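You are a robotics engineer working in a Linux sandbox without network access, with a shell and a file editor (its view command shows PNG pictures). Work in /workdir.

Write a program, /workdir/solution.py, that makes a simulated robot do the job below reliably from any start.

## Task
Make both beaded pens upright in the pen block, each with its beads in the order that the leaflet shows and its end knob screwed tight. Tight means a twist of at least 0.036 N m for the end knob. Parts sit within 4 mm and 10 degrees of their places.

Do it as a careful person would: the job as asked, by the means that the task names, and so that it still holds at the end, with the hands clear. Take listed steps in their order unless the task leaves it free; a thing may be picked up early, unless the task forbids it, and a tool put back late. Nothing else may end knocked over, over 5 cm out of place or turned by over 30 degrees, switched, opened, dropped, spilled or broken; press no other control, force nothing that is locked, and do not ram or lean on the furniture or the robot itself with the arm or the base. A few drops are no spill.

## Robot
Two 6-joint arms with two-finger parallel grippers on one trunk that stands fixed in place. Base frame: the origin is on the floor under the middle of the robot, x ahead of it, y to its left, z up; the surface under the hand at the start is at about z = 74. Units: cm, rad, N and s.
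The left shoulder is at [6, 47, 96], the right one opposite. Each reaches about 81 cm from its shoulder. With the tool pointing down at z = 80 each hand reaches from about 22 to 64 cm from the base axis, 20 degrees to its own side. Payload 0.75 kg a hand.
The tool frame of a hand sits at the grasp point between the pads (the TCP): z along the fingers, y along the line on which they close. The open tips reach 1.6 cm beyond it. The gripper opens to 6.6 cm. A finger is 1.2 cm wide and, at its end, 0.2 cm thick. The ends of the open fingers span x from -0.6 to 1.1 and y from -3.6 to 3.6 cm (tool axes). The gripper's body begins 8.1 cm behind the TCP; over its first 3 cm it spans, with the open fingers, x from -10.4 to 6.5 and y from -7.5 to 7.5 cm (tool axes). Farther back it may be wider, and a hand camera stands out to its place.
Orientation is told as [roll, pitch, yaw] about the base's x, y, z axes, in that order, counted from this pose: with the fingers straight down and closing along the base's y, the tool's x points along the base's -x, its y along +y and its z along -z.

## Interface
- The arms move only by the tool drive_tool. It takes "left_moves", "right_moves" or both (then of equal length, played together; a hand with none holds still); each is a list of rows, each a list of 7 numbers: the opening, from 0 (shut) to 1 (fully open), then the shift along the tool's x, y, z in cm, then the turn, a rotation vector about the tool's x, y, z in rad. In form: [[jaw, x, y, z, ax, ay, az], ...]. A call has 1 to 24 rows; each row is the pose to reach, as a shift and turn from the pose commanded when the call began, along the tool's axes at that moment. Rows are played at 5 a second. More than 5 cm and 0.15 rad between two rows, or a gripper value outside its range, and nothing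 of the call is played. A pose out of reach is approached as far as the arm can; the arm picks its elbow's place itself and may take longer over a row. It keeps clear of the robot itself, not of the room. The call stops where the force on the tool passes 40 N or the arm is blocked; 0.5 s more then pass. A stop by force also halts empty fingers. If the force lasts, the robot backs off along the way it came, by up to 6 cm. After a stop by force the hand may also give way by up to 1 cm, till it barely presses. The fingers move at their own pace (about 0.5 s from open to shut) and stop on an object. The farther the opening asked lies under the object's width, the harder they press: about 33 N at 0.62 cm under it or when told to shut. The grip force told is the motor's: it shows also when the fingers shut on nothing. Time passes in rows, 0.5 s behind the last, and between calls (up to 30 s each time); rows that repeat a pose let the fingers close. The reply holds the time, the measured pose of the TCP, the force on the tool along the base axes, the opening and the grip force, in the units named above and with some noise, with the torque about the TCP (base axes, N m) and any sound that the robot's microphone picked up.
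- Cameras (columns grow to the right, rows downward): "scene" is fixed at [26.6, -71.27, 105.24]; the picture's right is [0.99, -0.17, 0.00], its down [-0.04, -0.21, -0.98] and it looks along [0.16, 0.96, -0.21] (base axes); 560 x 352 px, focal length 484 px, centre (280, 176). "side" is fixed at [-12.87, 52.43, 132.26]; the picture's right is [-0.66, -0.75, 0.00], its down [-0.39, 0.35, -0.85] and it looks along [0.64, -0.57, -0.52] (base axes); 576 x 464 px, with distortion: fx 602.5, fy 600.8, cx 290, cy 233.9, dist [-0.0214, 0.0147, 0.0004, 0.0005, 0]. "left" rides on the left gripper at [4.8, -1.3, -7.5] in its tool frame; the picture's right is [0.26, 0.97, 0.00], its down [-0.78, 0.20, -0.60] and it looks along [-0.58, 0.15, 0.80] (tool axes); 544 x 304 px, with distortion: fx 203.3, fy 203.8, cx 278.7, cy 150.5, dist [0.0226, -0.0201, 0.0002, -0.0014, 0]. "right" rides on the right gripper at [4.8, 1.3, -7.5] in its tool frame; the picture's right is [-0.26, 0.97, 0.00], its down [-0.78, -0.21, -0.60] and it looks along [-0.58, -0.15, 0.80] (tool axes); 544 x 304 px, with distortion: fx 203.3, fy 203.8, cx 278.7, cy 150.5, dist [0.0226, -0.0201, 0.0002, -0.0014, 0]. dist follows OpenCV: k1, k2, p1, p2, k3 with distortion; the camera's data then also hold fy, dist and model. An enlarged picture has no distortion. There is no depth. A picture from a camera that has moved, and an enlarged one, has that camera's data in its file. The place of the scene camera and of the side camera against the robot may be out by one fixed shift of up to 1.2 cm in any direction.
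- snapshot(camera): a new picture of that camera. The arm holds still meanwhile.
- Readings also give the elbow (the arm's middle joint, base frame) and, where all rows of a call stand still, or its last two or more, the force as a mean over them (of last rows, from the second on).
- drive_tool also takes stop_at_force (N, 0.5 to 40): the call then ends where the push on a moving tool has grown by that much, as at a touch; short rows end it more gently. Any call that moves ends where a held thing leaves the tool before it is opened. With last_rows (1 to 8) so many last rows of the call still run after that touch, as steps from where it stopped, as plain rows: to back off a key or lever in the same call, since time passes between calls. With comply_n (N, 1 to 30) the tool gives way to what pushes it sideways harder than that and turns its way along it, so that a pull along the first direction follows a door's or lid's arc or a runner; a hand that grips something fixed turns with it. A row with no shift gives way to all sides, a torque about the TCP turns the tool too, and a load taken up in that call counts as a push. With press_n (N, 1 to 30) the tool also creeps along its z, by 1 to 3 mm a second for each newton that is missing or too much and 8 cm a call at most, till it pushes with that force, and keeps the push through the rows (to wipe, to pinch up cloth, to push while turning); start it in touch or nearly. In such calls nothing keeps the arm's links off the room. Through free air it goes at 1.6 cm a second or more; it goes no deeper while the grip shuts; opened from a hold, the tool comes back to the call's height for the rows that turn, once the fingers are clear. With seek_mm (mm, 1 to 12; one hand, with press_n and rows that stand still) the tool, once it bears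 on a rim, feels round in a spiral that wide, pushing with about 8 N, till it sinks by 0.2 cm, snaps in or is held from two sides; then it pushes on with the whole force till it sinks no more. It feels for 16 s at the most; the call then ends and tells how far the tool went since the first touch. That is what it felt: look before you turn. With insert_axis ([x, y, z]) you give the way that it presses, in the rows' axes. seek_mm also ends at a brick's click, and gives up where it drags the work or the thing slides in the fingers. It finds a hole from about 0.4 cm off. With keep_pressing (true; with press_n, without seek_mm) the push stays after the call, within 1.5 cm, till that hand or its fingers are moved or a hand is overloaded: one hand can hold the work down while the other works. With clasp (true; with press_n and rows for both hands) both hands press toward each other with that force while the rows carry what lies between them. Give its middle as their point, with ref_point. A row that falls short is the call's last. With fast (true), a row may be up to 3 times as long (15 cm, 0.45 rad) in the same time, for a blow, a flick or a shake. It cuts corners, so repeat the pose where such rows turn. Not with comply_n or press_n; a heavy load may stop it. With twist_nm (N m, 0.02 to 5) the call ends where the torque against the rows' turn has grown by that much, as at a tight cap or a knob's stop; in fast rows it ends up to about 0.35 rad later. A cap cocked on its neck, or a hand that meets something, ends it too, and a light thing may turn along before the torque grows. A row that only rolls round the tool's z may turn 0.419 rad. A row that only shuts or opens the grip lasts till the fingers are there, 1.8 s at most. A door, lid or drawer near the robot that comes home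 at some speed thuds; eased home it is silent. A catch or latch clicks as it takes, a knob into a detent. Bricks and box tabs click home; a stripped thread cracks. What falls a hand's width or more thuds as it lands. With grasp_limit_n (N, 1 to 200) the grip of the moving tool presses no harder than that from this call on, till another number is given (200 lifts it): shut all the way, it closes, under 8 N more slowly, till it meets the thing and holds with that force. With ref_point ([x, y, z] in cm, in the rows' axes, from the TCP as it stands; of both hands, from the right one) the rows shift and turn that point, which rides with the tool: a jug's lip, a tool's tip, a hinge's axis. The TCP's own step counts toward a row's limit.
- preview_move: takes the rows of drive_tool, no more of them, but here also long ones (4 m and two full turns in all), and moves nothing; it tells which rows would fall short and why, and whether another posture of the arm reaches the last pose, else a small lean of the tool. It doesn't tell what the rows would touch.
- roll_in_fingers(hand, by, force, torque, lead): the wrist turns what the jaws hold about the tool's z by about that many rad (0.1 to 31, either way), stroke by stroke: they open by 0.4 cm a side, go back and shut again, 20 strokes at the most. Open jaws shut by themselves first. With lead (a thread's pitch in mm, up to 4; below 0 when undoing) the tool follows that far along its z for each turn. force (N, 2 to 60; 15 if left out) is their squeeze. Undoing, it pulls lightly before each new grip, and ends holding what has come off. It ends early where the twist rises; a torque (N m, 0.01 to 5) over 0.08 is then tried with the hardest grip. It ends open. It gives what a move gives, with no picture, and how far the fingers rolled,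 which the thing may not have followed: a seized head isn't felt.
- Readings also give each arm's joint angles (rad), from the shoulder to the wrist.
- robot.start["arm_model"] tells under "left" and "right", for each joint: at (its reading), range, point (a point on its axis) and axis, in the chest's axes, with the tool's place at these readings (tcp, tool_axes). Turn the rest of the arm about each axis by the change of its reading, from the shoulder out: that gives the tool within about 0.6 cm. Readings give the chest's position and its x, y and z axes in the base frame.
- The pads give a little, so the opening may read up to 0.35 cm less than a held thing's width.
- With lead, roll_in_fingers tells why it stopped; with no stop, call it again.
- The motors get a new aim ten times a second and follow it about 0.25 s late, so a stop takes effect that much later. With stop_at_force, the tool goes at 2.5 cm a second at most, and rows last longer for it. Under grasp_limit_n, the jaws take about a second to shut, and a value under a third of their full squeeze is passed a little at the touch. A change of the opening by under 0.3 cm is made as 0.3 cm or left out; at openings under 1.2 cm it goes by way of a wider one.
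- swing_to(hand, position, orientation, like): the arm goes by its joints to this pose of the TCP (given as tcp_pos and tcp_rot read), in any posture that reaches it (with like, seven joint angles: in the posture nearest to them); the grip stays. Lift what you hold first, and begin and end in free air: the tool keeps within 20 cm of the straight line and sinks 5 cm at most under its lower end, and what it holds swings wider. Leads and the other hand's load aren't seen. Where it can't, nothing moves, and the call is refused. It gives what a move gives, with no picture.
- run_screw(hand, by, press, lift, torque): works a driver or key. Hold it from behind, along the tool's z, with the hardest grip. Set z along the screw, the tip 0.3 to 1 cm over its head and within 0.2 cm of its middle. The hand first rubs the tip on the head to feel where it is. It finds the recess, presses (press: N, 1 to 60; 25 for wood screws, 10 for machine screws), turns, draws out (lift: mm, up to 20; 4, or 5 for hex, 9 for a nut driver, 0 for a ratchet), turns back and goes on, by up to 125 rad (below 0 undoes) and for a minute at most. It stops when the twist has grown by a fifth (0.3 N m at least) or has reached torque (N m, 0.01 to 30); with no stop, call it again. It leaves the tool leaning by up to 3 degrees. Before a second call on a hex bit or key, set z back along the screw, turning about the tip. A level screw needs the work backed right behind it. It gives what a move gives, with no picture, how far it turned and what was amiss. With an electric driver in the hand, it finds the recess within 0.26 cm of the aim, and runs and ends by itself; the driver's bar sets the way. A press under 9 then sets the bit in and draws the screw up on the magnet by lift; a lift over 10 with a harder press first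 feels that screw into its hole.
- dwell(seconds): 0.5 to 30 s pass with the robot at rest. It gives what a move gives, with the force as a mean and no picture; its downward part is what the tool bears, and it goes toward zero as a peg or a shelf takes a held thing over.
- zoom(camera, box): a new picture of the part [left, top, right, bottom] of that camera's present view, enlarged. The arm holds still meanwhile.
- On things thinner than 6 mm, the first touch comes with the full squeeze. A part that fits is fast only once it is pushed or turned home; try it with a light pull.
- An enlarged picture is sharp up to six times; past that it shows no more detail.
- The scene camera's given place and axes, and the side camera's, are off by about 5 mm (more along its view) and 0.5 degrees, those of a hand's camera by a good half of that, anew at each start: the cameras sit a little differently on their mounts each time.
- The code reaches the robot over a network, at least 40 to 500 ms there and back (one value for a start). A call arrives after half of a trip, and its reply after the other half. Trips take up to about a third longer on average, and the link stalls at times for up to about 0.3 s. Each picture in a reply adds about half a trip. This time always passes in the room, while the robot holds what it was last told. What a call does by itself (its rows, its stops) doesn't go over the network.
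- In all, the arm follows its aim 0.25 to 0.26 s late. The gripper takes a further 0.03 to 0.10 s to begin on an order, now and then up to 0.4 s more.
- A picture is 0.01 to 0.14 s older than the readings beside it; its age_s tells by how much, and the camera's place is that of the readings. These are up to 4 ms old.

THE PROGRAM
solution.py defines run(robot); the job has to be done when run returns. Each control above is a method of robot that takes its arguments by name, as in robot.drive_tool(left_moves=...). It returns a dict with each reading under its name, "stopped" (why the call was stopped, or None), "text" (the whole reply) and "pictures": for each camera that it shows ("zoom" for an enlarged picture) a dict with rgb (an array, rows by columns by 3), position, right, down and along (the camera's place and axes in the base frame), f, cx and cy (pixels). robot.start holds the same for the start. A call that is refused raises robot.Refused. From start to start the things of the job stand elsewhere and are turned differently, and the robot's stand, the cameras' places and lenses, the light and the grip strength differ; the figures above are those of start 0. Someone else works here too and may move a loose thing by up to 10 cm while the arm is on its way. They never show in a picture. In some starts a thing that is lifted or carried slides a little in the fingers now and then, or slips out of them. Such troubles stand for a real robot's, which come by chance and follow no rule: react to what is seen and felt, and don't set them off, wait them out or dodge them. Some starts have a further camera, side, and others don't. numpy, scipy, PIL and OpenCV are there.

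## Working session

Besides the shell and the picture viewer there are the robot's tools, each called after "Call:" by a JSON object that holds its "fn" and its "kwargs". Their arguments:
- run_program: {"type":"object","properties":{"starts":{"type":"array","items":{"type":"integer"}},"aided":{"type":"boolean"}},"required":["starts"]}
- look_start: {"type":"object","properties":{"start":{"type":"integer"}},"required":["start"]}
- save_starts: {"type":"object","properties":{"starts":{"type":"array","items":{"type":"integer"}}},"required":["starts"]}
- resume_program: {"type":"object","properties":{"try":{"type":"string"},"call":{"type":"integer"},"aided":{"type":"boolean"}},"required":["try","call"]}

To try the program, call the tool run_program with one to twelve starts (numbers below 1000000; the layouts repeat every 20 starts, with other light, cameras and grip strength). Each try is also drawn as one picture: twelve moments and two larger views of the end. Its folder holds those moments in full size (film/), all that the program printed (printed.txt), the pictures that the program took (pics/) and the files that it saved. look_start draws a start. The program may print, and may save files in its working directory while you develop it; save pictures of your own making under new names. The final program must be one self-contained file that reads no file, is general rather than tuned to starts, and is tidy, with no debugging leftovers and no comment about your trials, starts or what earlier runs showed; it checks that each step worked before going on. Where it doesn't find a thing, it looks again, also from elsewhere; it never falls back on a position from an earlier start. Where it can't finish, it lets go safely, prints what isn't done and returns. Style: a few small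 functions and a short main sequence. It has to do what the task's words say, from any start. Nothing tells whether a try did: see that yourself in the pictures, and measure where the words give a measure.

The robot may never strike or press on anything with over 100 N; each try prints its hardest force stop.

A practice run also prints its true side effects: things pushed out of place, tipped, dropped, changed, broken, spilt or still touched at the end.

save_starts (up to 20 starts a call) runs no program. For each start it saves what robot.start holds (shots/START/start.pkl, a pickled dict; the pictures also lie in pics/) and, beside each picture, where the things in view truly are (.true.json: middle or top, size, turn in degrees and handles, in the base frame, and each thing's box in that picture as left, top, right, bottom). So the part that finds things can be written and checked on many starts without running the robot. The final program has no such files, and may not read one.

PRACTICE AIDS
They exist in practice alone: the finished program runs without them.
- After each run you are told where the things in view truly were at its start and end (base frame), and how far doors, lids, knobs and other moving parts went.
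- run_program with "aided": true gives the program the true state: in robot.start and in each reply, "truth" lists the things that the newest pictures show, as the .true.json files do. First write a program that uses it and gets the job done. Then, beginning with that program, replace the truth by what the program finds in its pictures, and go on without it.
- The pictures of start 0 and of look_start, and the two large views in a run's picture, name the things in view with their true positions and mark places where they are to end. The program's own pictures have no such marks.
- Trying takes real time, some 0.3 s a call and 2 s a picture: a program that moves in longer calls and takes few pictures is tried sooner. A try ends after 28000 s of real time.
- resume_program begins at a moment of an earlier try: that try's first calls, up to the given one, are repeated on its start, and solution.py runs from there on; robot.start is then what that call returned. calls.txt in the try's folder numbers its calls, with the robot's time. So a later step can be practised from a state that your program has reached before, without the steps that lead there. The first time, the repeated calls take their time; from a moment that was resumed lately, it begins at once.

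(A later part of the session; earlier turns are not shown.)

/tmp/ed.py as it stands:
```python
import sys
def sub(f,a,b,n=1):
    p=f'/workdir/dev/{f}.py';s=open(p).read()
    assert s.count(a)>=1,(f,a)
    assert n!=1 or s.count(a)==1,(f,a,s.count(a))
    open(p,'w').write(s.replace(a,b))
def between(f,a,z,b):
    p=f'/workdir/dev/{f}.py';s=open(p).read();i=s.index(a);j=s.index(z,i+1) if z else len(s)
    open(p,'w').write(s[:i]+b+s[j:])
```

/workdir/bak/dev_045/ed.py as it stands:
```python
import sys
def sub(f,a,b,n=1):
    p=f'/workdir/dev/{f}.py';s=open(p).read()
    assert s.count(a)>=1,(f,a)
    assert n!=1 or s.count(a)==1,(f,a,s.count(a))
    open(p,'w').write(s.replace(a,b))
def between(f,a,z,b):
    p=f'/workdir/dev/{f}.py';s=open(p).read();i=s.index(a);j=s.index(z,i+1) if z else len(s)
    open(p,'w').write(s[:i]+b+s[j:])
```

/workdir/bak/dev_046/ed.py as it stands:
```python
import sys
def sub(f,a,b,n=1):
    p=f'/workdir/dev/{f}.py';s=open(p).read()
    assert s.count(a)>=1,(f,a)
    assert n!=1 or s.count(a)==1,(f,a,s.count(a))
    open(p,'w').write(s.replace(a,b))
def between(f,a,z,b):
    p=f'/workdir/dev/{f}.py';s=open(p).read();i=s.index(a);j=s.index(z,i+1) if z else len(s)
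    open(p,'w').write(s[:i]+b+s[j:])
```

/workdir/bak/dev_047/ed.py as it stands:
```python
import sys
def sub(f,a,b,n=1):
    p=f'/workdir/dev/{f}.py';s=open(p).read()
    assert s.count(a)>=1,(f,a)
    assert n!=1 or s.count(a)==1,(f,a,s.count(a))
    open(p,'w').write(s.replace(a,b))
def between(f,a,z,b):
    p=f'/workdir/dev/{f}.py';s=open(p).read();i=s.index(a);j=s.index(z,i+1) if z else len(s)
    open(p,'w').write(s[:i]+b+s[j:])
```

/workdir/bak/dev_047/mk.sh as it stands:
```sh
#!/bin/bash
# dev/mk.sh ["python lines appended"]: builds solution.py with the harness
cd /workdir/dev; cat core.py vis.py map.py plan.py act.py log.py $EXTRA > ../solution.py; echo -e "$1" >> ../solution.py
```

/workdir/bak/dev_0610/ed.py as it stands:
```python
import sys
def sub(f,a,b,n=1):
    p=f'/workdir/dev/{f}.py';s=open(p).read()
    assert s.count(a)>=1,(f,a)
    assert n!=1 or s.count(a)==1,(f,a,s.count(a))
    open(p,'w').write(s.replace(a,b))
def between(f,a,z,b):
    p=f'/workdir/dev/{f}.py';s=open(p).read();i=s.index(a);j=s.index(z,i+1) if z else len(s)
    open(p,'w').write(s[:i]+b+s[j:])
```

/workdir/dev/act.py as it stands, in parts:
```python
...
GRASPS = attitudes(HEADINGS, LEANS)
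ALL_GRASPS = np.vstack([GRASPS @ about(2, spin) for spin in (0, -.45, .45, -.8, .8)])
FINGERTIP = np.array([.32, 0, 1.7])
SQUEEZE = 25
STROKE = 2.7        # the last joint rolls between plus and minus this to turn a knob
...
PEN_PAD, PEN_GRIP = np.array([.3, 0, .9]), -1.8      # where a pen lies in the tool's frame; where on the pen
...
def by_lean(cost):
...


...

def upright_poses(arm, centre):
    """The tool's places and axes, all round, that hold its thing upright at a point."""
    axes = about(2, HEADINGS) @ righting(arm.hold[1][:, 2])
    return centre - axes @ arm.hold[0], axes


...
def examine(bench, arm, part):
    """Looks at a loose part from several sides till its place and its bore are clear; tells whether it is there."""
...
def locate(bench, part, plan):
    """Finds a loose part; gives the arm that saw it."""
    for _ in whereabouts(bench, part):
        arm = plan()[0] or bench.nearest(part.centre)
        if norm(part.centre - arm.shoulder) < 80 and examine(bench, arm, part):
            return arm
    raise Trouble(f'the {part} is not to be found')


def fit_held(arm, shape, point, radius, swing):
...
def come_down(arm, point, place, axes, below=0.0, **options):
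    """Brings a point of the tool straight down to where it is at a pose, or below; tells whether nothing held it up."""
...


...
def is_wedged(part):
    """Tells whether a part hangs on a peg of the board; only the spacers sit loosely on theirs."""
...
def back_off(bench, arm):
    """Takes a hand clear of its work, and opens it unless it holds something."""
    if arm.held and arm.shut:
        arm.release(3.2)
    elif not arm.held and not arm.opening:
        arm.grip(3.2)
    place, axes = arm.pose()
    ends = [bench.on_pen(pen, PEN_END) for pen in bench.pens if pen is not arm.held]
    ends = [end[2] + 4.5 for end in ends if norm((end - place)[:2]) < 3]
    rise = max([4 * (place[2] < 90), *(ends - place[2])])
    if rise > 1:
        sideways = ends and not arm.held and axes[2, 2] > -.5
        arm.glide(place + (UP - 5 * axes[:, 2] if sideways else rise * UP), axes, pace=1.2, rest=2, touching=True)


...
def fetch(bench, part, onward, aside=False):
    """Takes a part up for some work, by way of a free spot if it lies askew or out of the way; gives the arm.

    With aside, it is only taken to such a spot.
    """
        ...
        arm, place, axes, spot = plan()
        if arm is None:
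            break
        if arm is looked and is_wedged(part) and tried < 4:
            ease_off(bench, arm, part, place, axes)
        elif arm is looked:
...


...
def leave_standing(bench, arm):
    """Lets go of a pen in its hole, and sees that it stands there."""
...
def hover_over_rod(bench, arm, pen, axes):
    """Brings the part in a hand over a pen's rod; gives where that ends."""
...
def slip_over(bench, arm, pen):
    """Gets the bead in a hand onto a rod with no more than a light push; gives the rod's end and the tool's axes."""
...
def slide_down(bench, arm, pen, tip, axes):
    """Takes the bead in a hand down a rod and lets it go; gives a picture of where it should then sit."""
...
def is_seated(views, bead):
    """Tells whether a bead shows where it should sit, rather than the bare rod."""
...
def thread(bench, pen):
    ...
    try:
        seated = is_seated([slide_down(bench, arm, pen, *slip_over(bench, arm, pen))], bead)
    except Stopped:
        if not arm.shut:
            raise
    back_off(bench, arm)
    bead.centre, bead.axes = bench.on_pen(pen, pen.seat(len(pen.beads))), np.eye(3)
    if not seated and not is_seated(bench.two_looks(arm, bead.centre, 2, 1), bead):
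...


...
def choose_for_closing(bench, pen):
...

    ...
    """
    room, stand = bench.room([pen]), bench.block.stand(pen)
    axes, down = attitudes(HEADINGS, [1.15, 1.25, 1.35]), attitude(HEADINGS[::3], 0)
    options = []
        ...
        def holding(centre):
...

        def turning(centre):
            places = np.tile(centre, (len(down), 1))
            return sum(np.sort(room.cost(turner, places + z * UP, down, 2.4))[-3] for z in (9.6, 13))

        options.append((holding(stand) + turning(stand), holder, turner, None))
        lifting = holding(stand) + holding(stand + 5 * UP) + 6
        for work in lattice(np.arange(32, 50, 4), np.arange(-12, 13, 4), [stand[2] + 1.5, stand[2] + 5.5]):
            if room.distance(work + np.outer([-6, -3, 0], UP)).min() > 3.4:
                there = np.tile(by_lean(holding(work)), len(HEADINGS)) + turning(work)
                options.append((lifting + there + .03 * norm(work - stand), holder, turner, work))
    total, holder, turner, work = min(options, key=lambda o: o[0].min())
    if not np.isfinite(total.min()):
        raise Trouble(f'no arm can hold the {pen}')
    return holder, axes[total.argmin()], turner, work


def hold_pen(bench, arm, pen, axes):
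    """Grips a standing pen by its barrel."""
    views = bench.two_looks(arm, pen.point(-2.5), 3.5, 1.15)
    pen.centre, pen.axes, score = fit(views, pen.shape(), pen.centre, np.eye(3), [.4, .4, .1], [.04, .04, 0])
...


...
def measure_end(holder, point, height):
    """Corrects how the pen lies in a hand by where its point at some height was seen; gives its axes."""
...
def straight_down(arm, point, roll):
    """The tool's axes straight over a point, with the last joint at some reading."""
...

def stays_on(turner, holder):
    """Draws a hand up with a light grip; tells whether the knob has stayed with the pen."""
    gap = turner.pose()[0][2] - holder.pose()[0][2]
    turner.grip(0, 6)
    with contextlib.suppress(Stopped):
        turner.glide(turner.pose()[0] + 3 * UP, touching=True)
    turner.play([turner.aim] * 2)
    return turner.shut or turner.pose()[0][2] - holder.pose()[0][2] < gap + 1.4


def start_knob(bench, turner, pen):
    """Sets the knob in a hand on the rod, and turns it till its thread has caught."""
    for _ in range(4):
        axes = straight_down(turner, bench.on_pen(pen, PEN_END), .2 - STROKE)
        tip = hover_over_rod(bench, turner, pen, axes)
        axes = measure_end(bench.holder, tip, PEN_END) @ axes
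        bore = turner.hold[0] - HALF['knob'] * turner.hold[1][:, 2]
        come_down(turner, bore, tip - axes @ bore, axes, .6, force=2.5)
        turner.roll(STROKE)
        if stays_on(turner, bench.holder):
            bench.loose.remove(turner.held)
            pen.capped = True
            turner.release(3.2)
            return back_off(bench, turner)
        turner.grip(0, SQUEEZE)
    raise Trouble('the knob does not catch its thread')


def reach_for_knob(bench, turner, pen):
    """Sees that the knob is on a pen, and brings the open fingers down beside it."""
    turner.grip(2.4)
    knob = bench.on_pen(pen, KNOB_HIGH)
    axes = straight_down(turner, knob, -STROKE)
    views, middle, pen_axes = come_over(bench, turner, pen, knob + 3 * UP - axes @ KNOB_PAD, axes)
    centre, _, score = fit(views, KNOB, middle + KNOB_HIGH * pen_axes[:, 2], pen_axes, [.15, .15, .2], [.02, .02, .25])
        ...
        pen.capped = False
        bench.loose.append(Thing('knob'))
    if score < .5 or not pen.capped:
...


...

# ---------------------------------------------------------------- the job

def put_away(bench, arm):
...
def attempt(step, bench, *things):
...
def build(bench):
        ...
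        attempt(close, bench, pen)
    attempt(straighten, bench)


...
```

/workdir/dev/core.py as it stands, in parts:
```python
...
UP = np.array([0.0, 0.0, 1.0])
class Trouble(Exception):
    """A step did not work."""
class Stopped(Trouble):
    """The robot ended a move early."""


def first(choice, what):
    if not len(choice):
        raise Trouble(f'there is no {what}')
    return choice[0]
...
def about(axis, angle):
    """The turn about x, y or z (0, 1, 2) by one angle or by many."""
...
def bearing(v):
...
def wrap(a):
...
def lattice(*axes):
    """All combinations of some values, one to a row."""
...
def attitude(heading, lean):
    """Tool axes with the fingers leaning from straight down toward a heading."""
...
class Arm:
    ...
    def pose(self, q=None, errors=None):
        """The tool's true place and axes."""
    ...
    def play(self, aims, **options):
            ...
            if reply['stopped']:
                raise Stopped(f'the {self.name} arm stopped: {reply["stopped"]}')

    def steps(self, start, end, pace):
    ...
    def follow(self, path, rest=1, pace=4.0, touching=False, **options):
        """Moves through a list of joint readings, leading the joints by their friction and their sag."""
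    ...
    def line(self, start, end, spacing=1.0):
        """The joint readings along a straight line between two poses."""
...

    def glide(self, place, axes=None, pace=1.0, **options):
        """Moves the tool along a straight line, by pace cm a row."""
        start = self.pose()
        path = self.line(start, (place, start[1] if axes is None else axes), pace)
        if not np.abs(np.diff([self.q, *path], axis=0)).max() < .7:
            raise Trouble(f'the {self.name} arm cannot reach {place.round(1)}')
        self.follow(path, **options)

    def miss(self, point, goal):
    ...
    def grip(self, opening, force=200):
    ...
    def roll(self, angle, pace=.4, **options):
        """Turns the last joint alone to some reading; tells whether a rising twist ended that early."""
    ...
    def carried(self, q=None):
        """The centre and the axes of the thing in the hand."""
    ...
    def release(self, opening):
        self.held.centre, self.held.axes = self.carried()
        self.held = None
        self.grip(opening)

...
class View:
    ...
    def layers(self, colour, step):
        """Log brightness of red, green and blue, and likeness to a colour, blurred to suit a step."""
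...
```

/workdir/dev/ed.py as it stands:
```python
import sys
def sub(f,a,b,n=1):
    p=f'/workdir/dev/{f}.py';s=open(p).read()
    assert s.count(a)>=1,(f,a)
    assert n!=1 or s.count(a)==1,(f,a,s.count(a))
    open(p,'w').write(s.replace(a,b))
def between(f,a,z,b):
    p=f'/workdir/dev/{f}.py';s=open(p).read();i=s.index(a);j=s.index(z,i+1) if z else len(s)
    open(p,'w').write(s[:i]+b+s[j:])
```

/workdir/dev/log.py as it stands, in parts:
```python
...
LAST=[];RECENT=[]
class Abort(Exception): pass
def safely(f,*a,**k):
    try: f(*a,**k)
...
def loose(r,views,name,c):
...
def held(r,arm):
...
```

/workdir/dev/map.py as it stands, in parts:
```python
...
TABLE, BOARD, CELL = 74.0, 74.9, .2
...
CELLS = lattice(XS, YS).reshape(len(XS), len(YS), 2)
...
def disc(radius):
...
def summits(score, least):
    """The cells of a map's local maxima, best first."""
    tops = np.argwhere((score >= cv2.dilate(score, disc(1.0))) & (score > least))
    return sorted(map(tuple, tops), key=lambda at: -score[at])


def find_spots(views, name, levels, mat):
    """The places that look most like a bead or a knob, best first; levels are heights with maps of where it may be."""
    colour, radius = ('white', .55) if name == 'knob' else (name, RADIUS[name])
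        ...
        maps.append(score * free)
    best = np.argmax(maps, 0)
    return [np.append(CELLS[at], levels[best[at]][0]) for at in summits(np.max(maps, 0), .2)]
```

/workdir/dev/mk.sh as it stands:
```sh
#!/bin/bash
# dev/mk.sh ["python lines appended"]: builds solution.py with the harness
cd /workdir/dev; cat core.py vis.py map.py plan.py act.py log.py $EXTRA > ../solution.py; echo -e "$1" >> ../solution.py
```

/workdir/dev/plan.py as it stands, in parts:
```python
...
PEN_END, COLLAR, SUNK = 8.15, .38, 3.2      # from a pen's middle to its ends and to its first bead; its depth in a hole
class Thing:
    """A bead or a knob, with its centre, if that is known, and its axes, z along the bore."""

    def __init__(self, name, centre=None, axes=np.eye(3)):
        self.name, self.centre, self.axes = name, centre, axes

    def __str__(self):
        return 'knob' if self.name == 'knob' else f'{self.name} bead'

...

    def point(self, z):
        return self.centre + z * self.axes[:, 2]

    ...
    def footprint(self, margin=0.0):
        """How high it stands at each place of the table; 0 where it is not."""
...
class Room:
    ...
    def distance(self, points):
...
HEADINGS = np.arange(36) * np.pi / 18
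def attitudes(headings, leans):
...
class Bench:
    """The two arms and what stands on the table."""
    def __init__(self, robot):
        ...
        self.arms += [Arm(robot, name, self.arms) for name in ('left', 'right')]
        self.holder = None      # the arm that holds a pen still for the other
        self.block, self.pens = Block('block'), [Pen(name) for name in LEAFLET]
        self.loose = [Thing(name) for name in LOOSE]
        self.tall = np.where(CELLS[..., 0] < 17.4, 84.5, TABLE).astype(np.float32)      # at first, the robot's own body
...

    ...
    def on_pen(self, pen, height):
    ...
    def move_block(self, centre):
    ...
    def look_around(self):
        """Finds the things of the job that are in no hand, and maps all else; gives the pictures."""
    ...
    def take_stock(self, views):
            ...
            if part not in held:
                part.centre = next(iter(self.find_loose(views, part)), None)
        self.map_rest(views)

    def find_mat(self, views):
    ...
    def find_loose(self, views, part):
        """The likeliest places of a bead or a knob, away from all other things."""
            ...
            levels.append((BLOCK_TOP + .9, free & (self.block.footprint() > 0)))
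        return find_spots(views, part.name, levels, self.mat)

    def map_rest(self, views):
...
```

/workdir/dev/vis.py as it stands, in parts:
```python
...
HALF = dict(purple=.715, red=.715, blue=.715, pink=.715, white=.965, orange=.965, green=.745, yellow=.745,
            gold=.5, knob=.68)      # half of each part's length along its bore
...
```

```bash
cd /workdir; cat > dev/_e.py <<'E'
from ed import *
# 1: a knob that leaves the fingers over its pen
sub('core','''    """The robot ended a move early."""
''','''    """The robot ended a move early."""


class Slipped(Stopped):
    """What a hand held has left it."""
''')
sub('core','''                raise Stopped(f'the {self.name} arm stopped: {reply["stopped"]}')
''','''                kind = Slipped if 'left the tool' in reply['stopped'] else Stopped
                raise kind(f'the {self.name} arm stopped: {reply["stopped"]}')
''')
between('act','def stays_on(','def reach_for_knob(','''def stays_on(turner, holder):
    """Draws a hand up with a light grip; tells whether the knob has stayed with the pen."""
    gap = turner.pose()[0][2] - holder.pose()[0][2]
    turner.grip(0, 6)
    turner.glide(turner.pose()[0] + 3 * UP, rest=3, touching=True)
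    return turner.shut or turner.pose()[0][2] - holder.pose()[0][2] < gap + 1.4


def start_knob(bench, turner, pen):
    """Sets the knob in a hand on the rod, and turns it till its thread has caught."""
    for _ in range(4):
        axes = straight_down(turner, bench.on_pen(pen, PEN_END), .2 - STROKE)
        tip = hover_over_rod(bench, turner, pen, axes)
        axes = measure_end(bench.holder, tip, PEN_END) @ axes
        bore = turner.hold[0] - HALF['knob'] * turner.hold[1][:, 2]
        come_down(turner, bore, tip - axes @ bore, axes, .6, force=2.5)
        turner.roll(STROKE)
        if stays_on(turner, bench.holder):
            return
        turner.grip(0, SQUEEZE)
    raise Trouble('the knob does not catch its thread')


def cap(bench, turner, pen):
    """Starts the knob in a hand on a pen; one that leaves the fingers meanwhile is looked for on the pen first."""
    with contextlib.suppress(Slipped):
        start_knob(bench, turner, pen)
    bench.loose.remove(turner.held)
    pen.capped = True
    turner.release(3.2)
    back_off(bench, turner)


''')
sub('act','''        start_knob(bench, turner, pen)
    reach_for_knob''','''        cap(bench, turner, pen)
    reach_for_knob''')
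sub('act','''    try:
        seated = is_seated([slide_down(bench, arm, pen, *slip_over(bench, arm, pen))], bead)
    except Stopped:
        if not arm.shut:
            raise
''','''    try:
        seated = is_seated([slide_down(bench, arm, pen, *slip_over(bench, arm, pen))], bead)
    except Stopped:
        if not arm.shut:
            raise
''')
# 2: where a lost part is looked for first
sub('plan','''    """A bead or a knob, with its centre, if that is known, and its axes, z along the bore."""

    def __init__(self, name, centre=None, axes=np.eye(3)):
        self.name, self.centre, self.axes = name, centre, axes
''','''    """A bead or a knob, with its centre, if that is known, and its axes, z along the bore."""
    last, missed = None, ()     # where it last surely was; where it has been looked for in vain since

    def __init__(self, name, centre=None, axes=np.eye(3)):
        self.name, self.centre, self.axes = name, centre, axes
''')
sub('plan','''    def point(self, z):
''','''    def is_at(self, centre, axes):
        self.centre, self.axes, self.last, self.missed = centre, axes, centre.copy(), ()

    def point(self, z):
''')
sub('core','''        self.held.centre, self.held.axes = self.carried()
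''','''        self.held.is_at(*self.carried())
''')
sub('plan','''                part.centre = next(iter(self.find_loose(views, part)), None)
''','''                part.centre = next(iter(self.find_loose(views, part)), None)
                part.last = part.centre if part.last is None else part.last
''')
sub('plan','''        return find_spots(views, part.name, levels, self.mat)
''','''        found = find_spots(views, part.name, levels, self.mat)
        return [spot for _, spot in sorted(found, key=lambda f: -f[0] - self.odds(part, f[1]))]

    def odds(self, part, spot):
        """What speaks for a spot: that such a part was near it last, and has not been looked for there in vain."""
        twins = [twin for twin in self.loose if twin.name == part.name and twin.last is not None]
        away = min((norm((spot - twin.last)[:2]) for twin in twins), default=np.inf)
        return .35 * np.exp(-(away / 15) ** 2) - .3 * sum(norm((spot - place)[:2]) < 2 for place in part.missed)
''')
sub('map','''    """The places that look most like a bead or a knob, best first; levels are heights with maps of where it may be."""''',
 '''    """Scores and places that look like a bead or a knob; levels are heights with maps of where it may be."""''')
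sub('map','''    best = np.argmax(maps, 0)
    return [np.append(CELLS[at], levels[best[at]][0]) for at in summits(np.max(maps, 0), .2)]
''','''    best, score = np.argmax(maps, 0), np.max(maps, 0)
    return [(score[at], np.append(CELLS[at], levels[best[at]][0])) for at in summits(score, .2)]
''')
sub('map','''    """The cells of a map's local maxima, best first."""
    tops = np.argwhere((score >= cv2.dilate(score, disc(1.0))) & (score > least))
    return sorted(map(tuple, tops), key=lambda at: -score[at])
''','''    """The cells of a map's local maxima."""
    return map(tuple, np.argwhere((score >= cv2.dilate(score, disc(1.0))) & (score > least)))
''')
sub('act','''        if norm(part.centre - arm.shoulder) < 80 and examine(bench, arm, part):
            return arm
''','''        if norm(part.centre - arm.shoulder) < 80 and examine(bench, arm, part):
            part.is_at(part.centre, part.axes)
            return arm
        part.missed += (part.centre,)
''')
# 3: backing off as far as the arm gets
sub('core','''    def glide(self, place, axes=None, pace=1.0, **options):
        """Moves the tool along a straight line, by pace cm a row."""
        start = self.pose()
        path = self.line(start, (place, start[1] if axes is None else axes), pace)
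        if not np.abs(np.diff([self.q, *path], axis=0)).max() < .7:
            raise Trouble(f'the {self.name} arm cannot reach {place.round(1)}')
        self.follow(path, **options)
''','''    def glide(self, place, axes=None, pace=1.0, short=False, **options):
        """Moves the tool along a straight line, by pace cm a row; with short, only as far as the arm gets."""
        start = self.pose()
        path = self.line(start, (place, start[1] if axes is None else axes), pace)
        reached = np.logical_and.accumulate(np.abs(np.diff([self.q, *path], axis=0)).max(1) < .7)
        if not short and not reached.all():
            raise Trouble(f'the {self.name} arm cannot reach {place.round(1)}')
        if reached.any():
            self.follow(path[reached], **options)
''')
sub('act','''        sideways = ends and not arm.held and axes[2, 2] > -.5
        arm.glide(place + (UP - 5 * axes[:, 2] if sideways else rise * UP), axes, pace=1.2, rest=2, touching=True)
''','''        way = UP - 5 * axes[:, 2] if ends and not arm.held and axes[2, 2] > -.5 else rise * UP
        arm.glide(place + way, axes, pace=1.2, short=True, rest=2, touching=True)
''')
E
dev/py dev/_e.py; grep -n 'summits\|find_spots' dev/*.py | grep -v '^dev/_e' | cut -c1-140; grep -n -B2 -A8 'EASED' runs/056_start41/log.txt | cut -c1-250
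```

```text
dev/map.py:118:def summits(score, least):
dev/map.py:123:def find_spots(views, name, levels, mat):
dev/map.py:136:    return [(score[at], np.append(CELLS[at], levels[best[at]][0])) for at in summits(score, .2)]
dev/plan.py:373:        found = find_spots(views, part.name, levels, self.mat)
75- 292   sunk True None n 4 0.2 1.6 5.7 -2.5 | 1.1 1.5 3.4 -1.5 | end [-0.45 -0.45  1.16] f -0.8
76- 293   grip r [ 34.97 -23.61  77.27] lean 0.45 w 1.51 F [0.6 1.1 4.2]
77: 296   EASED blue bead
78- 346 survey 24
79- 346   stock [49.56 -2.28 77.8 ] pink [49.  2. 83.] standing teal [50. -6. 83.] standing green [30. -3. 75.] red [ 28. -23.  75.] blue [ 37. -56.  75.] pink [ 63. -27.  75.] orange [38. -8. 75.] gold [ 41. -18.  76.] white [ 61. -19.  76.] knob [ 
80- 350   #46 blue [ 36.72 -55.84  74.62] moved [ 0.   -0.01 -0.01] tilt 66 sc [0.63 0.72] body [0.63 0.58]
81- 352   #48 blue [ 36.72 -55.84  74.62] moved [-0.   -0.01 -0.01] tilt 66 sc [0.63 0.72 0.63] body [0.63 0.58 0.61]
82- 354   #51 blue [ 36.73 -55.83  74.65] moved [ 0.   -0.01 -0.  ] tilt 66 sc [0.6  0.72 0.59 0.92] body [0.6  0.58 0.6  0.54]
83- 359   sunk True None n 3 -1.7 0.7 4.1 -2.3 | 0.5 -0.1 1.3 -2.1 | end [-0.2  -0.14  0.4 ] f -6.1
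84- 360   grip r [ 37.15 -56.42  75.76] lean 0.32 w 1.45 F [ 2.8 -0.1 -0.1]
85- 361   picked blue bead [0.33 0.   1.28]
```

```bash
cd /workdir; cat dev/x_peg_hold.py; echo; cat dev/x_peg.py | head -30; ls runs | tail -32 | tr '\n' ' '; sed -n 70,74p runs/056_start41/log.txt | cut -c1-200; grep -h -A2 'EASED' runs/056_start46/log.txt runs/05[0-5]*/log.txt | grep -v survey | cut -c1-330
```

```text
# ---- peg experiment
def hold_board(bench, arm, part):
    other, bench.holder = bench.arms[arm.side > 0], arm
    room = bench.room()
    flat = cv2.erode((np.abs(bench.fixed - BOARD) < .01).astype(np.uint8), disc(.6)) > 0
    spots = CELLS[::5, ::5][flat[::5, ::5]]
    spots = np.c_[spots, np.full(len(spots), BOARD)]
    axes = attitudes(HEADINGS, [.3, .5, .7, .9])[0]
    options = []
    for spot in spots[norm(spots - part.centre, axis=1) < 11]:
        places = spot - axes @ FINGERTIP
        cost = sum(room.cost(other, places + z * UP, axes, 0) for z in (.7, 3.5)) + norm(spot - part.centre)
        options.append((cost.min(), places[cost.argmin()], axes[cost.argmin()], spot))
    cost, place, axes, spot = min(options, key=lambda o: o[0])
    P('press at',spot,cost,axes[:,2])
    other.grip(0)
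    travel(room, other, other.reach(place + 3.5 * UP, axes))
    come_down(other, FINGERTIP, place, axes, .8)
    P(info(other),other.bearing_down())
    other.play([other.aim] * 12, press_n=20, insert_axis=list(-axes[2]), keep_pressing=True)
    P(other.reply['text'][:400])
    P(info(other),other.bearing_down())
    return other

def pick(bench, arm, thing, place, axes, opening):
    arm.opening = opening
    travel(bench.room(), bench.use(arm), arm.reach(place + 3.5 * UP, axes))
    touch_down(arm, place, axes)
    arm.grip(0,7)
    other=hold_board(bench,arm,thing)
    ims=[];c=thing.centre.copy()
    def shot(label):
        v=arm.look(c-.5*UP,4);im=cv2.resize(v.rgb,(480,268));p=v.project([c,c-.75*UP,c-1.2*UP])*480/v.rgb.shape[1]
        for x in p: cv2.circle(im,tuple(int(a) for a in x),2,(255,0,255),-1)
        cv2.putText(im,label,(3,14),0,.5,(255,0,0),1);ims.append(im)
        P(label,np.degrees(turn_of(arm.pose()[1]@axes.T)),info(arm),'%.1f'%arm.bearing_down(),info(other),'%.1f'%other.bearing_down())
    try:
        shot('open')
        arm.grip(0,25);shot('grip')
        p0=arm.pose()[0]
        for z in range(9):
            for _ in range(2): arm.nudge(np.zeros(3),np.append(p0[:2],arm.pose()[0][2]+.4))
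            shot('lift %.1f'%z)
            if arm.pose()[0][2]>p0[2]+2: break
    finally:
        ims.append(cv2.resize(arm.robot.snapshot(camera='scene')['pictures']['scene']['rgb'],(480,268)))
        while len(ims)%3: ims.append(ims[0]*0)
        cv2.imwrite('exp.jpg',np.vstack([np.hstack(ims[i:i+3]) for i in range(0,len(ims),3)])[...,::-1])
    raise Abort()


# ---- peg experiment
def pick(bench, arm, thing, place, axes, opening):
    arm.opening = opening
    travel(bench.room(), bench.use(arm), arm.reach(place + 3.5 * UP, axes))
    touch_down(arm, place, axes)
    ims=[];c=thing.centre.copy()
    def shot(label):
        v=arm.look(c-.5*UP,3);im=cv2.resize(v.rgb,(400,224));p=v.project([c,c-.75*UP,c-1.2*UP])*400/v.rgb.shape[1]
        for x in p: cv2.circle(im,tuple(int(a) for a in x),2,(255,0,255),-1)
        cv2.putText(im,label,(3,14),0,.5,(255,0,0),1);ims.append(im);f=filled(v,thing)
        P(label,'%.2f'%f,info(arm),'%.1f'%arm.bearing_down())
        if f<.15: raise Abort()
    try:
        for k in range(5):
            arm.grip(0,7);shot('light')
            arm.glide(place-.4*UP,axes,touching=True);shot('down')
            arm.grip(opening);arm.glide(place+.1*UP,axes,touching=True);shot('open')
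    finally:
        ims.append(cv2.resize(arm.robot.snapshot(camera='scene')['pictures']['scene']['rgb'],(400,224)))
        while len(ims)%4: ims.append(ims[0]*0)
        cv2.imwrite('exp.jpg',np.vstack([np.hstack(ims[i:i+4]) for i in range(0,len(ims),4)])[...,::-1])
    raise Abort()
046_start29 046_start31 046_start32 047_start20 047_start24 047_start31 047_start33 047_start34 047_start35 047_start37 047_start38 047_start39 048_start37 049_start37 050_start37 051_start37 052_start37 053_start37 054_start37 055_start37 056_start40 056_start41 056_start42 056_start43 056_start44 056_start45 056_start46 056_start47 056_start48 056_start49 056_start50 056_start51  276   sunk True gold bead n 4 0.6 0.0 5.0 -7.0 | -0.5 -0.5 -2.0 -7.4 | end [-1.08  0.04 -9.67] f -5.0
 278   release gold bead [49.39  1.67 86.47] r [49.02  1.46 87.73] lean 0.59 w 1.33 F [-2.5 -2.8  2.4]
 281   #43 seat [49.33  1.75 84.98] moved [-0.06  0.08 -0.06] tilt 1 sc [0.53] True bare 0.27 filled [0.83]
 282 == 20 t=494 bead_up teal pen 2
 286   #44 blue [ 35.14 -23.69  75.95] moved [ 0.   -0.   -0.01] tilt 6 sc [1.13 1.  ] body [0.67 0.54]
 496   EASED pink bead
 546   stock [58.51 -4.9  77.8 ] pink [58. -1. 83.] standing teal [59. -9. 83.] standing pink [ 62. -31.  75.] knob [36.  5. 75.] knob [44. -1. 75.]
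```

```bash
cd /workdir; for r in 054_start37 055_start37; do grep -n -B4 -A4 'EASED' runs/$r/log.txt | grep -v survey | cut -c1-300; done; grep -B4 EASED runs/056_start46/log.txt | cut -c1-200; ls runs/054_start37 runs/053_start37 | head -30
```

```text
 482 == 26 t=838 bead_up teal pen 5
 486   #93 pink [ 53.35 -26.82  76.21] moved [ 0.  0. -0.] tilt 0 sc [1.09 1.11] body [0.63 0.65]
 492   sunk True None n 4 -0.4 -0.3 3.9 -1.3 | 0.5 -0.3 2.6 -1.0 | end [ 0.45 -0.37  0.35] f -0.1
 493   grip r [ 53.4  -27.22  77.34] lean 0.60 w 1.57 F [-2.8 -1.6  3.3]
 496   EASED pink bead
runs/053_start37:
calls.txt
ck_20.pkl
exp.jpg
film
film.png
keep.pkl
log.txt
pics
printed.txt
sheet0.jpg
solution.py

runs/054_start37:
calls.txt
ck_20.pkl
exp.jpg
film
film.png
keep.pkl
log.txt
pics
printed.txt
sheet0.jpg
solution.py
```

```bash
cd /workdir; cat runs/054_start37/log.txt | cut -c1-220 | head -20; sed -n 1,14p runs/055_start37/log.txt | cut -c1-260; ls runs/056_start41/pics | sed -n '/^29[0-9]/p;/^1[0-9][0-9]_right/p' | head -5; grep -n '^ *29[0-9]' runs/056_start41/calls.txt | cut -c1-200
```

```text
 329 == 20 t=0 bead_up teal pen 2
 333   #0 blue [ 45.96 -18.04  76.14] moved [-0.24  0.16  0.24] tilt 0 sc [1.01 1.02] body [0.54 0.55]
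 338   sunk True None n 3 0.4 0.4 5.3 -0.3 | end [-1.3  -0.44  0.56] f -1.6
 339   grip r [ 45.93 -18.13  77.5 ] lean 0.31 w 1.56 F [-0.9 -0.2  2.9]
 340 light 0.89 r [ 45.93 -18.13  77.5 ] lean 0.31 w 1.56 F [-0.9 -0.2  2.9] -1.1
 342 down 0.87 r [ 46.11 -18.11  77.18] lean 0.30 w 1.63 F [-5.5 -3.   4.3] 0.3
 345 open 0.65 r [ 46.03 -18.1   77.47] lean 0.30 w 2.49 F [ 4.3  2.3 -5.1] -8.3
 346   grip r [ 46.14 -18.1   77.98] lean 0.30 w 0.0 F [ 4.2  2.  -3.2]
 347 light 0.21 r [ 46.14 -18.1   77.98] lean 0.30 w 0.0 F [ 4.2  2.  -3.2] -6.8
 349 down 0.18 r [ 46.39 -17.96  77.95] lean 0.30 w 0.0 F [-2.8 -3.7 13.6] 9.3
 352 open 0.58 r [ 46.04 -18.14  77.5 ] lean 0.30 w 2.51 F [-4.3 -3.   2.2] -1.0
 353   grip r [ 46.02 -18.14  77.46] lean 0.30 w 0.22 F [-2.7 -1.4  2. ]
 354 light 0.00 r [ 46.02 -18.14  77.46] lean 0.30 w 0.22 F [-2.7 -1.4  2. ] -1.7
 355 Traceback (most recent call last):
  File "solution.py", line 2001, in run
    try: _run(robot)
         ~~~~^^^^^^^
  File "solution.py", line 1858, in run
    build(bench)
    ~~~~~^^^^^^^
 329 == 20 t=0 bead_up teal pen 2
 333   #0 blue [ 45.95 -18.04  76.12] moved [ 0.   -0.    0.01] tilt 0 sc [1.02 1.03] body [0.55 0.55]
 338   sunk True None n 3 0.2 -0.2 3.9 -0.6 | end [-0.39 -0.66  0.58] f -1.6
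 339   grip r [ 45.97 -17.98  77.43] lean 0.31 w 1.54 F [-7.1 -3.7  1.6]
 346   #2 blue [ 45.83 -18.28  75.58] moved [-0.  0.  0.] tilt 0 sc [0.98 1.02] body [0.51 0.56]
 353   sunk False None n 5 -1.2 0.2 5.0 -1.0 | -0.9 0.2 3.1 1.8 | -0.3 0.5 3.0 3.3 | end [0.23 0.81 2.98] f 6.3
 354   grip r [ 45.92 -18.2   77.2 ] lean 0.31 w 1.52 F [-4.1 -2.  10.5]
 355   picked blue bead [0.51 0.   1.53]
 362   #4 whole [30.81  3.55 82.8 ] moved [-0.08  0.04  0.05] tilt 0 sc [1.33 1.1 ] tip [30.78  3.54 90.95]
 363   #6 held hold [ 0.34 -0.    1.37] was [0.51 0.   1.53] turned 0.0 sc 0.43 w 1.52
 363   #7 hover_over_rod [30.78  3.53 90.85] moved [-0.   -0.01 -0.1 ] tilt 1 sc [0.75 0.77]
 368   sunk True blue bead n 4 -0.2 -0.3 -0.5 -4.2 | end [ 0.02 -0.04 -6.54] f -3.2
 370   release blue bead [30.82  3.6  86.32] r [30.78  3.51 87.73] lean 0.31 w 1.45 F [0.8 2.6 5.3]
 373   #9 seat [30.92  3.8  85.14] moved [ 0.1   0.2  -0.15] tilt 1 sc [0.56] True bare 0.24 filled [0.93]
291_zoom.json
291_zoom.png
290:290 510.3 s drive_tool
291:291 511.4 s drive_tool
292:292 512.4 s drive_tool
293:293 514.0 s drive_tool
294:294 515.1 s drive_tool
295:295 515.9 s drive_tool
296:296 517.5 s drive_tool
297:297 521.3 s drive_tool
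298:298 523.8 s drive_tool
299:299 523.9 s snapshot
```

View /workdir/runs/054_start37/exp.jpg

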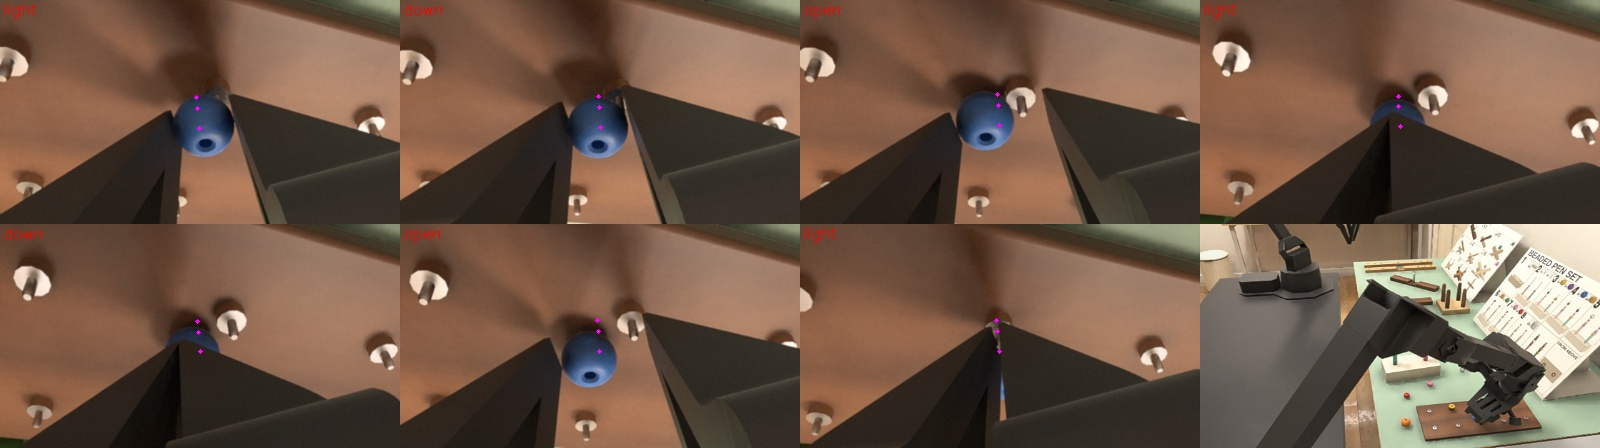

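```bash
cd /workdir; cat > dev/_e.py <<'E'
from ed import *
sub('plan','''    """A bead or a knob, with its centre, if that is known, and its axes, z along the bore."""
    last, missed = None, ()     # where it last surely was; where it has been looked for in vain since

    def __init__(self, name, centre=None, axes=np.eye(3)):
        self.name, self.centre, self.axes = name, centre, axes
''','''    """A bead or a knob, with its centre, if that is known, and its axes, z along the bore."""

    def __init__(self, name, centre=None, axes=np.eye(3), last=None):
        self.name, self.centre, self.axes = name, centre, axes
        self.last, self.missed = last, ()       # where it last surely was; where it has since been sought in vain
''')
sub('act','''        bench.loose.append(Thing('knob'))''','''        bench.loose.append(Thing('knob', last=knob))''')
sub('plan','''        self.holder = None      # the arm that holds a pen still for the other
''','''        self.holder = None      # the arm that holds a pen still for the other
        self.drawn = 0          # how far the block has been drawn aside
''')
sub('log','''class Abort(Exception): pass''','''class Abort(Exception): pass
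Thing.last,Thing.missed,Bench.drawn=None,(),0''')
sub('act','''ALL_GRASPS = np.vstack([GRASPS @ about(2, spin) for spin in (0, -.45, .45, -.8, .8)])
''','''ALL_GRASPS = np.vstack([GRASPS @ about(2, spin) for spin in (0, -.45, .45, -.8, .8)])
SIDE_GRASPS = attitudes(HEADINGS, [1.15, 1.25, 1.35])
''')
sub('act','''def upright_poses(''','''def holding(room, arm, centre):
    """What it costs an arm to hold an upright pen at some point by its barrel, in each of the SIDE_GRASPS."""
    aside = wrap(bearing(SIDE_GRASPS[:, :, 2]) - bearing(centre - arm.shoulder))
    return room.cost(arm, centre + PEN_GRIP * UP - SIDE_GRASPS @ PEN_PAD, SIDE_GRASPS, 3) + .3 * aside ** 2


def upright_poses(''')
between('act','''    room, stand = bench.room([pen]), bench.block.stand(pen)
    axes, down =''','''def hold_pen(''','''    def turning(centre):
        places = np.tile(centre, (len(down), 1))
        return sum(np.sort(room.cost(turner, places + z * UP, down, 2.4))[-3] for z in (9.6, 13))

    room, stand, down, options = bench.room([pen]), bench.block.stand(pen), attitude(HEADINGS[::3], 0), []
    for holder, turner in itertools.permutations(bench.arms):
        options.append((holding(room, holder, stand) + turning(stand), holder, turner, None))
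        lifting = holding(room, holder, stand) + holding(room, holder, stand + 5 * UP) + 6
        for work in lattice(np.arange(32, 50, 4), np.arange(-12, 13, 4), [stand[2] + 1.5, stand[2] + 5.5]):
            if room.distance(work + np.outer([-6, -3, 0], UP)).min() > 3.4:
                there = np.tile(by_lean(holding(room, holder, work)), len(HEADINGS)) + turning(work)
                options.append((lifting + there + .03 * norm(work - stand), holder, turner, work))
    total, holder, turner, work = min(options, key=lambda o: o[0].min())
    if not np.isfinite(total.min()):
        raise Trouble(f'no arm can hold the {pen}')
    return holder, SIDE_GRASPS[total.argmin()], turner, work


''')
sub('act','''        if arm is None:
            break
        if arm is looked and is_wedged(part) and tried < 4:
''','''        if arm is None:
            uncover(bench, part, plan)
        elif arm is looked and is_wedged(part) and tried < 4:
''')
sub('act','''# ---------------------------------------------------------------- the job
''','''# ---------------------------------------------------------------- a part that has rolled behind the block

def handle(bench, way):
    """The cost, the arm, the standing pen and the tool's axes for drawing the block some way along its length."""
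    options, bare = [(np.inf, None, None, None)], bench.room([bench.block, *bench.pens])
    for arm, pen in itertools.product(bench.arms, [pen for pen in bench.pens if pen.standing]):
        stand = bench.block.stand(pen)
        cost = holding(bench.room([pen]), arm, stand) + holding(bare, arm, stand + way * bench.block.axes[:, 0])
        options.append((cost.min(), arm, pen, SIDE_GRASPS[cost.argmin()]))
    return min(options, key=lambda o: o[0])


def draw_block(bench, way):
    """Slides the block some way along its length, by one of the pens that stand in it."""
    _, arm, pen, axes = handle(bench, way)
    if arm is None:
        raise Trouble('no arm can draw the block along')
    hold_pen(bench, arm, pen, axes)
    start, along = arm.carried()[0], bench.block.axes[:, 0]
    try:
        arm.glide(arm.pose()[0] + way * along, pace=.5, rest=2, touching=True)
    finally:
        gone = (arm.carried()[0] - start) @ along
        bench.drawn += gone
        bench.move_block(bench.block.centre + gone * along)
    leave_standing(bench, arm)
    bench.look_around()


def uncover(bench, part, plan):
    """Draws the block aside where that lets a hand get at a part."""
    home, along, before = bench.block.centre, bench.block.axes[:, 0], bench.block.footprint(.6) > 0
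    heights = bench.room([bench.block, *bench.pens]).layers[..., 0]
    for way in (way for way in (5, -5, 7.5, -7.5, 10, -10) if way * along[0] < 2.5):
        bench.move_block(home + way * along)
        helps = heights[(bench.block.footprint(.3) > 0) & ~before].max() < TABLE + .3 and plan()[0]
        bench.move_block(home)
        if helps and handle(bench, way)[1]:
            return draw_block(bench, way)
    raise Trouble(f'there is no way to take the {part}')


def put_block_back(bench):
    if abs(bench.drawn) > 1.5:
        draw_block(bench, -bench.drawn)


# ---------------------------------------------------------------- the job
''')
sub('act','''    attempt(straighten, bench)
''','''    attempt(put_block_back, bench)
    attempt(straighten, bench)
''')
E
dev/py dev/_e.py; dev/py dev/lint.py | tail; grep -n '==' runs/047_start38/log.txt | sed -n 4,7p; dev/mk.sh "ABORT[0]=4;UNTIL[0]=18;RESUME='/workdir/runs/047_start38/ck_18.pkl'"
```

```text
undefined set()
17:  93 == 16 t=176 stand_pen pink pen
28: 135 == 17 t=240 bead_up pink pen 1
39: 170 == 18 t=289 bead_up teal pen 1
```

Call:
{"fn": "resume_program", "kwargs": {"try": "047_start38", "call": 170}}

```text
start 38: the program ran to its end; ended at 1087 s after 375 calls; force stops 0; side effects: none; picture: runs/057_start38/film.png
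truly, at the start (base frame, cm): pen block middle [51.8, 4.1, 75.9], turned 88.0 degrees; round bead middle [44.3, 9.5, 74.7], turned -127.0 degrees; spacer bead middle [40.9, -12.4, 75.8], turned -90.0 degrees; large bead middle [54.2, 15.4, 75.0], turned 75.0 degrees; faceted bead middle [36.7, -7.0, 74.7], turned 126.0 degrees; round bead middle [42.0, -7.3, 74.7], turned 113.0 degrees; pen blank middle [44.7, 28.1, 76.2], turned -77.0 degrees; faceted bead middle [57.6, -6.5, 74.7], turned -93.0 degrees; round bead middle [29.9, -22.3, 74.7], turned 42.0 degrees; large bead middle [39.6, -23.4, 75.0], turned 92.0 degrees; spacer bead middle [50.9, -12.4, 75.8], turned -90.0 degrees; round bead middle [63.2, -22.0, 74.7], turned 10.0 degrees; pen blank middle [45.9, 22.7, 76.2], turned -77.0 degrees; end knob middle [29.1, 4.2, 74.7], turned 162.0 degrees; end knob middle [39.2, 7.5, 74.7], turned -97.0 degrees; spacer ring middle [32.4, 36.5, 75.0], turned -90.0 degrees
truly, at the end (base frame, cm): pen block middle [52.0, 0.6, 75.9], turned 82.0 degrees; round bead middle [52.9, 4.0, 83.9], turned 151.0 degrees; spacer bead middle [40.9, -12.4, 75.8], turned -90.0 degrees; large bead middle [54.2, 15.4, 75.0], turned 75.0 degrees; faceted bead middle [36.7, -7.0, 74.7], turned 126.0 degrees; round bead middle [42.0, -7.3, 74.7], turned 113.0 degrees; pen blank middle [52.9, 4.1, 82.7], turned 7.0 degrees; faceted bead middle [58.0, 3.2, 74.7], turned -93.0 degrees; round bead middle [29.9, -22.3, 74.7], turned 42.0 degrees; large bead middle [39.6, -23.4, 75.0], turned 92.0 degrees; spacer bead middle [50.9, -12.4, 75.8], turned -90.0 degrees; round bead middle [63.2, -22.0, 74.7], turned 10.0 degrees; pen blank middle [51.4, -3.4, 82.7], turned 49.0 degrees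; end knob middle [29.1, 4.2, 74.7], turned 162.0 degrees; end knob middle [39.2, 7.5, 74.7], turned -97.0 degrees; spacer ring middle [32.4, 36.5, 75.0], turned -90.0 degrees
the fingers did not close on the yellow bead
there is no way to take the yellow bead
there is no way to take the yellow bead
there is no way to take the yellow bead
the yellow bead is not to be found
Trying again does not help.
The pink pen still needs its gold bead, its white bead, its green bead, its red bead, its knob screwed tight.
The teal pen still needs its yellow bead, its blue bead, its orange bead, its gold bead, its pink bead, its knob screwed tight.
```

```bash
cd /workdir; cut -c1-200 runs/057_start38/log.txt | head -50
```

```text
 170 == 18 t=0 bead_up teal pen 1
 175   #0 yellow [57.2  -6.51 74.83] moved [-0.01 -0.02  0.13] tilt 0 sc [1.09 1.09] body [0.63 0.63]
 182   sunk True None n 5 -0.8 -0.2 4.0 -0.3 | 0.2 0.5 2.2 -1.0 | 2.0 1.3 2.1 -0.7 | end [-0.03  0.2   0.89] f -3.2
 183   grip r [57.01 -6.95 76.13] lean 0.59 w 0.0 F [ 0.  -0.1 -1.3]
 183   picked yellow bead None
 183 SAID the fingers did not close on the yellow bead
 183 RECOVER
 235 survey 24
 235   stock [51.5  4.1 77.8] pink [52.  8. 83.] standing teal [51.  0. 83.] standing green [36. -7. 75.] red [42. -7. 75.] blue [ 29. -22.  75.] pink [ 63. -22.  75.] orange [ 39. -23.  75.] yellow [
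 240   #2 yellow [57.65  3.12 74.8 ] moved [ 0.02 -0.01  0.05] tilt 0 sc [0.8  0.94] body [0.41 0.56]
 240 SAID there is no way to take the yellow bead
 240 RECOVER
 290 survey 24
 290   stock [51.5  4.1 77.8] pink [52.  8. 83.] standing teal [51.  0. 83.] standing green [36. -7. 75.] red [42. -7. 75.] blue [ 29. -22.  75.] pink [ 63. -22.  75.] orange [ 39. -23.  75.] yellow [
 295   #4 yellow [57.65  3.14 74.81] moved [ 0.02 -0.01  0.07] tilt 0 sc [0.99 0.97] body [0.53 0.56]
 295 SAID there is no way to take the yellow bead
 295 RECOVER
 345 survey 24
 345   stock [51.5  4.1 77.8] pink [52.  8. 83.] standing teal [51.  0. 83.] standing green [36. -7. 75.] red [42. -7. 75.] blue [ 29. -22.  75.] pink [ 63. -22.  75.] orange [ 39. -23.  75.] yellow [
 350   #6 yellow [57.65  3.14 74.82] moved [ 0.02 -0.01  0.08] tilt 0 sc [1.03 0.99] body [0.57 0.57]
 350 SAID there is no way to take the yellow bead
 350 RECOVER
 400 survey 24
 400   stock [51.5  4.1 77.8] pink [52.  8. 83.] standing teal [51.  0. 83.] standing green [36. -7. 75.] red [42. -7. 75.] blue [ 29. -22.  75.] pink [ 63. -22.  75.] orange [ 39. -23.  75.] yellow [
 405   #8 yellow [57.65  3.12 74.81] moved [ 0.01 -0.01  0.04] tilt 0 sc [0.82 0.95] body [0.42 0.56]
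 417   grip l [51.53  8.77 81.49] lean 1.24 w 1.06 F [-6.1  4.1  4.2]
 418   release pink pen [52.35  4.18 82.66] l [52.11  4.74 81.47] lean 1.24 w 1.06 F [-8.2  8.7  6.1]
 422   #10 leave_standing [52.44  4.58 82.76] moved [0.09 0.41 0.01] tilt 2 sc [0.89]
 471 survey 24
 471   stock [51.8  0.6 77.8] pink [52.  5. 83.] standing teal [51. -3. 83.] standing green [36. -7. 75.] red [42. -7. 75.] blue [ 29. -22.  75.] pink [ 63. -22.  75.] orange [ 39. -23.  75.] yellow [
 475   #11 yellow [ 36.02 -33.99  75.76] moved [-0.01 -0.08  0.02] tilt 0 sc [0.15 0.27] body [0.15 0.27]
 477   #13 yellow [ 36.37 -34.29  75.05] moved [ 0.35 -0.3  -0.71] tilt 0 sc [0.15 0.16 0.29] body [0.16 0.16 0.19]
 527 survey 24
 527   stock [51.8  0.6 77.8] pink [52.  5. 83.] standing teal [51. -3. 83.] standing green [36. -7. 75.] red [42. -7. 75.] blue [ 29. -22.  75.] pink [ 63. -22.  75.] orange [ 39. -23.  75.] yellow [
 531   #16 yellow [ 36.93 -29.71  74.62] moved [-0.05  0.05  0.1 ] tilt 0 sc [0.24 0.25] body [0.23 0.24]
 535   #18 yellow [ 37.6  -31.83  75.13] moved [ 0.07 -0.06  0.  ] tilt 0 sc [0.25 0.13] body [0.25 0.13]
 539   #20 yellow [ 35.45 -31.78  75.77] moved [-0.08 -0.01 -0.01] tilt 0 sc [0.18 0.24] body [0.18 0.24]
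 543   #22 yellow [ 59.24 -45.94  75.7 ] moved [-0.07  0.01  0.  ] tilt 54 sc [0.4  0.22] body [0.2  0.22]
 543 SAID the yellow bead is not to be found
 543 SAID Trying again does not help.
 545 SAID The pink pen still needs its gold bead, its white bead, its green bead, its red bead, its knob screwed tight.
 545 SAID The teal pen still needs its yellow bead, its blue bead, its orange bead, its gold bead, its pink bead, its knob screwed tight.
 545 END t=1087 cpu 227
```

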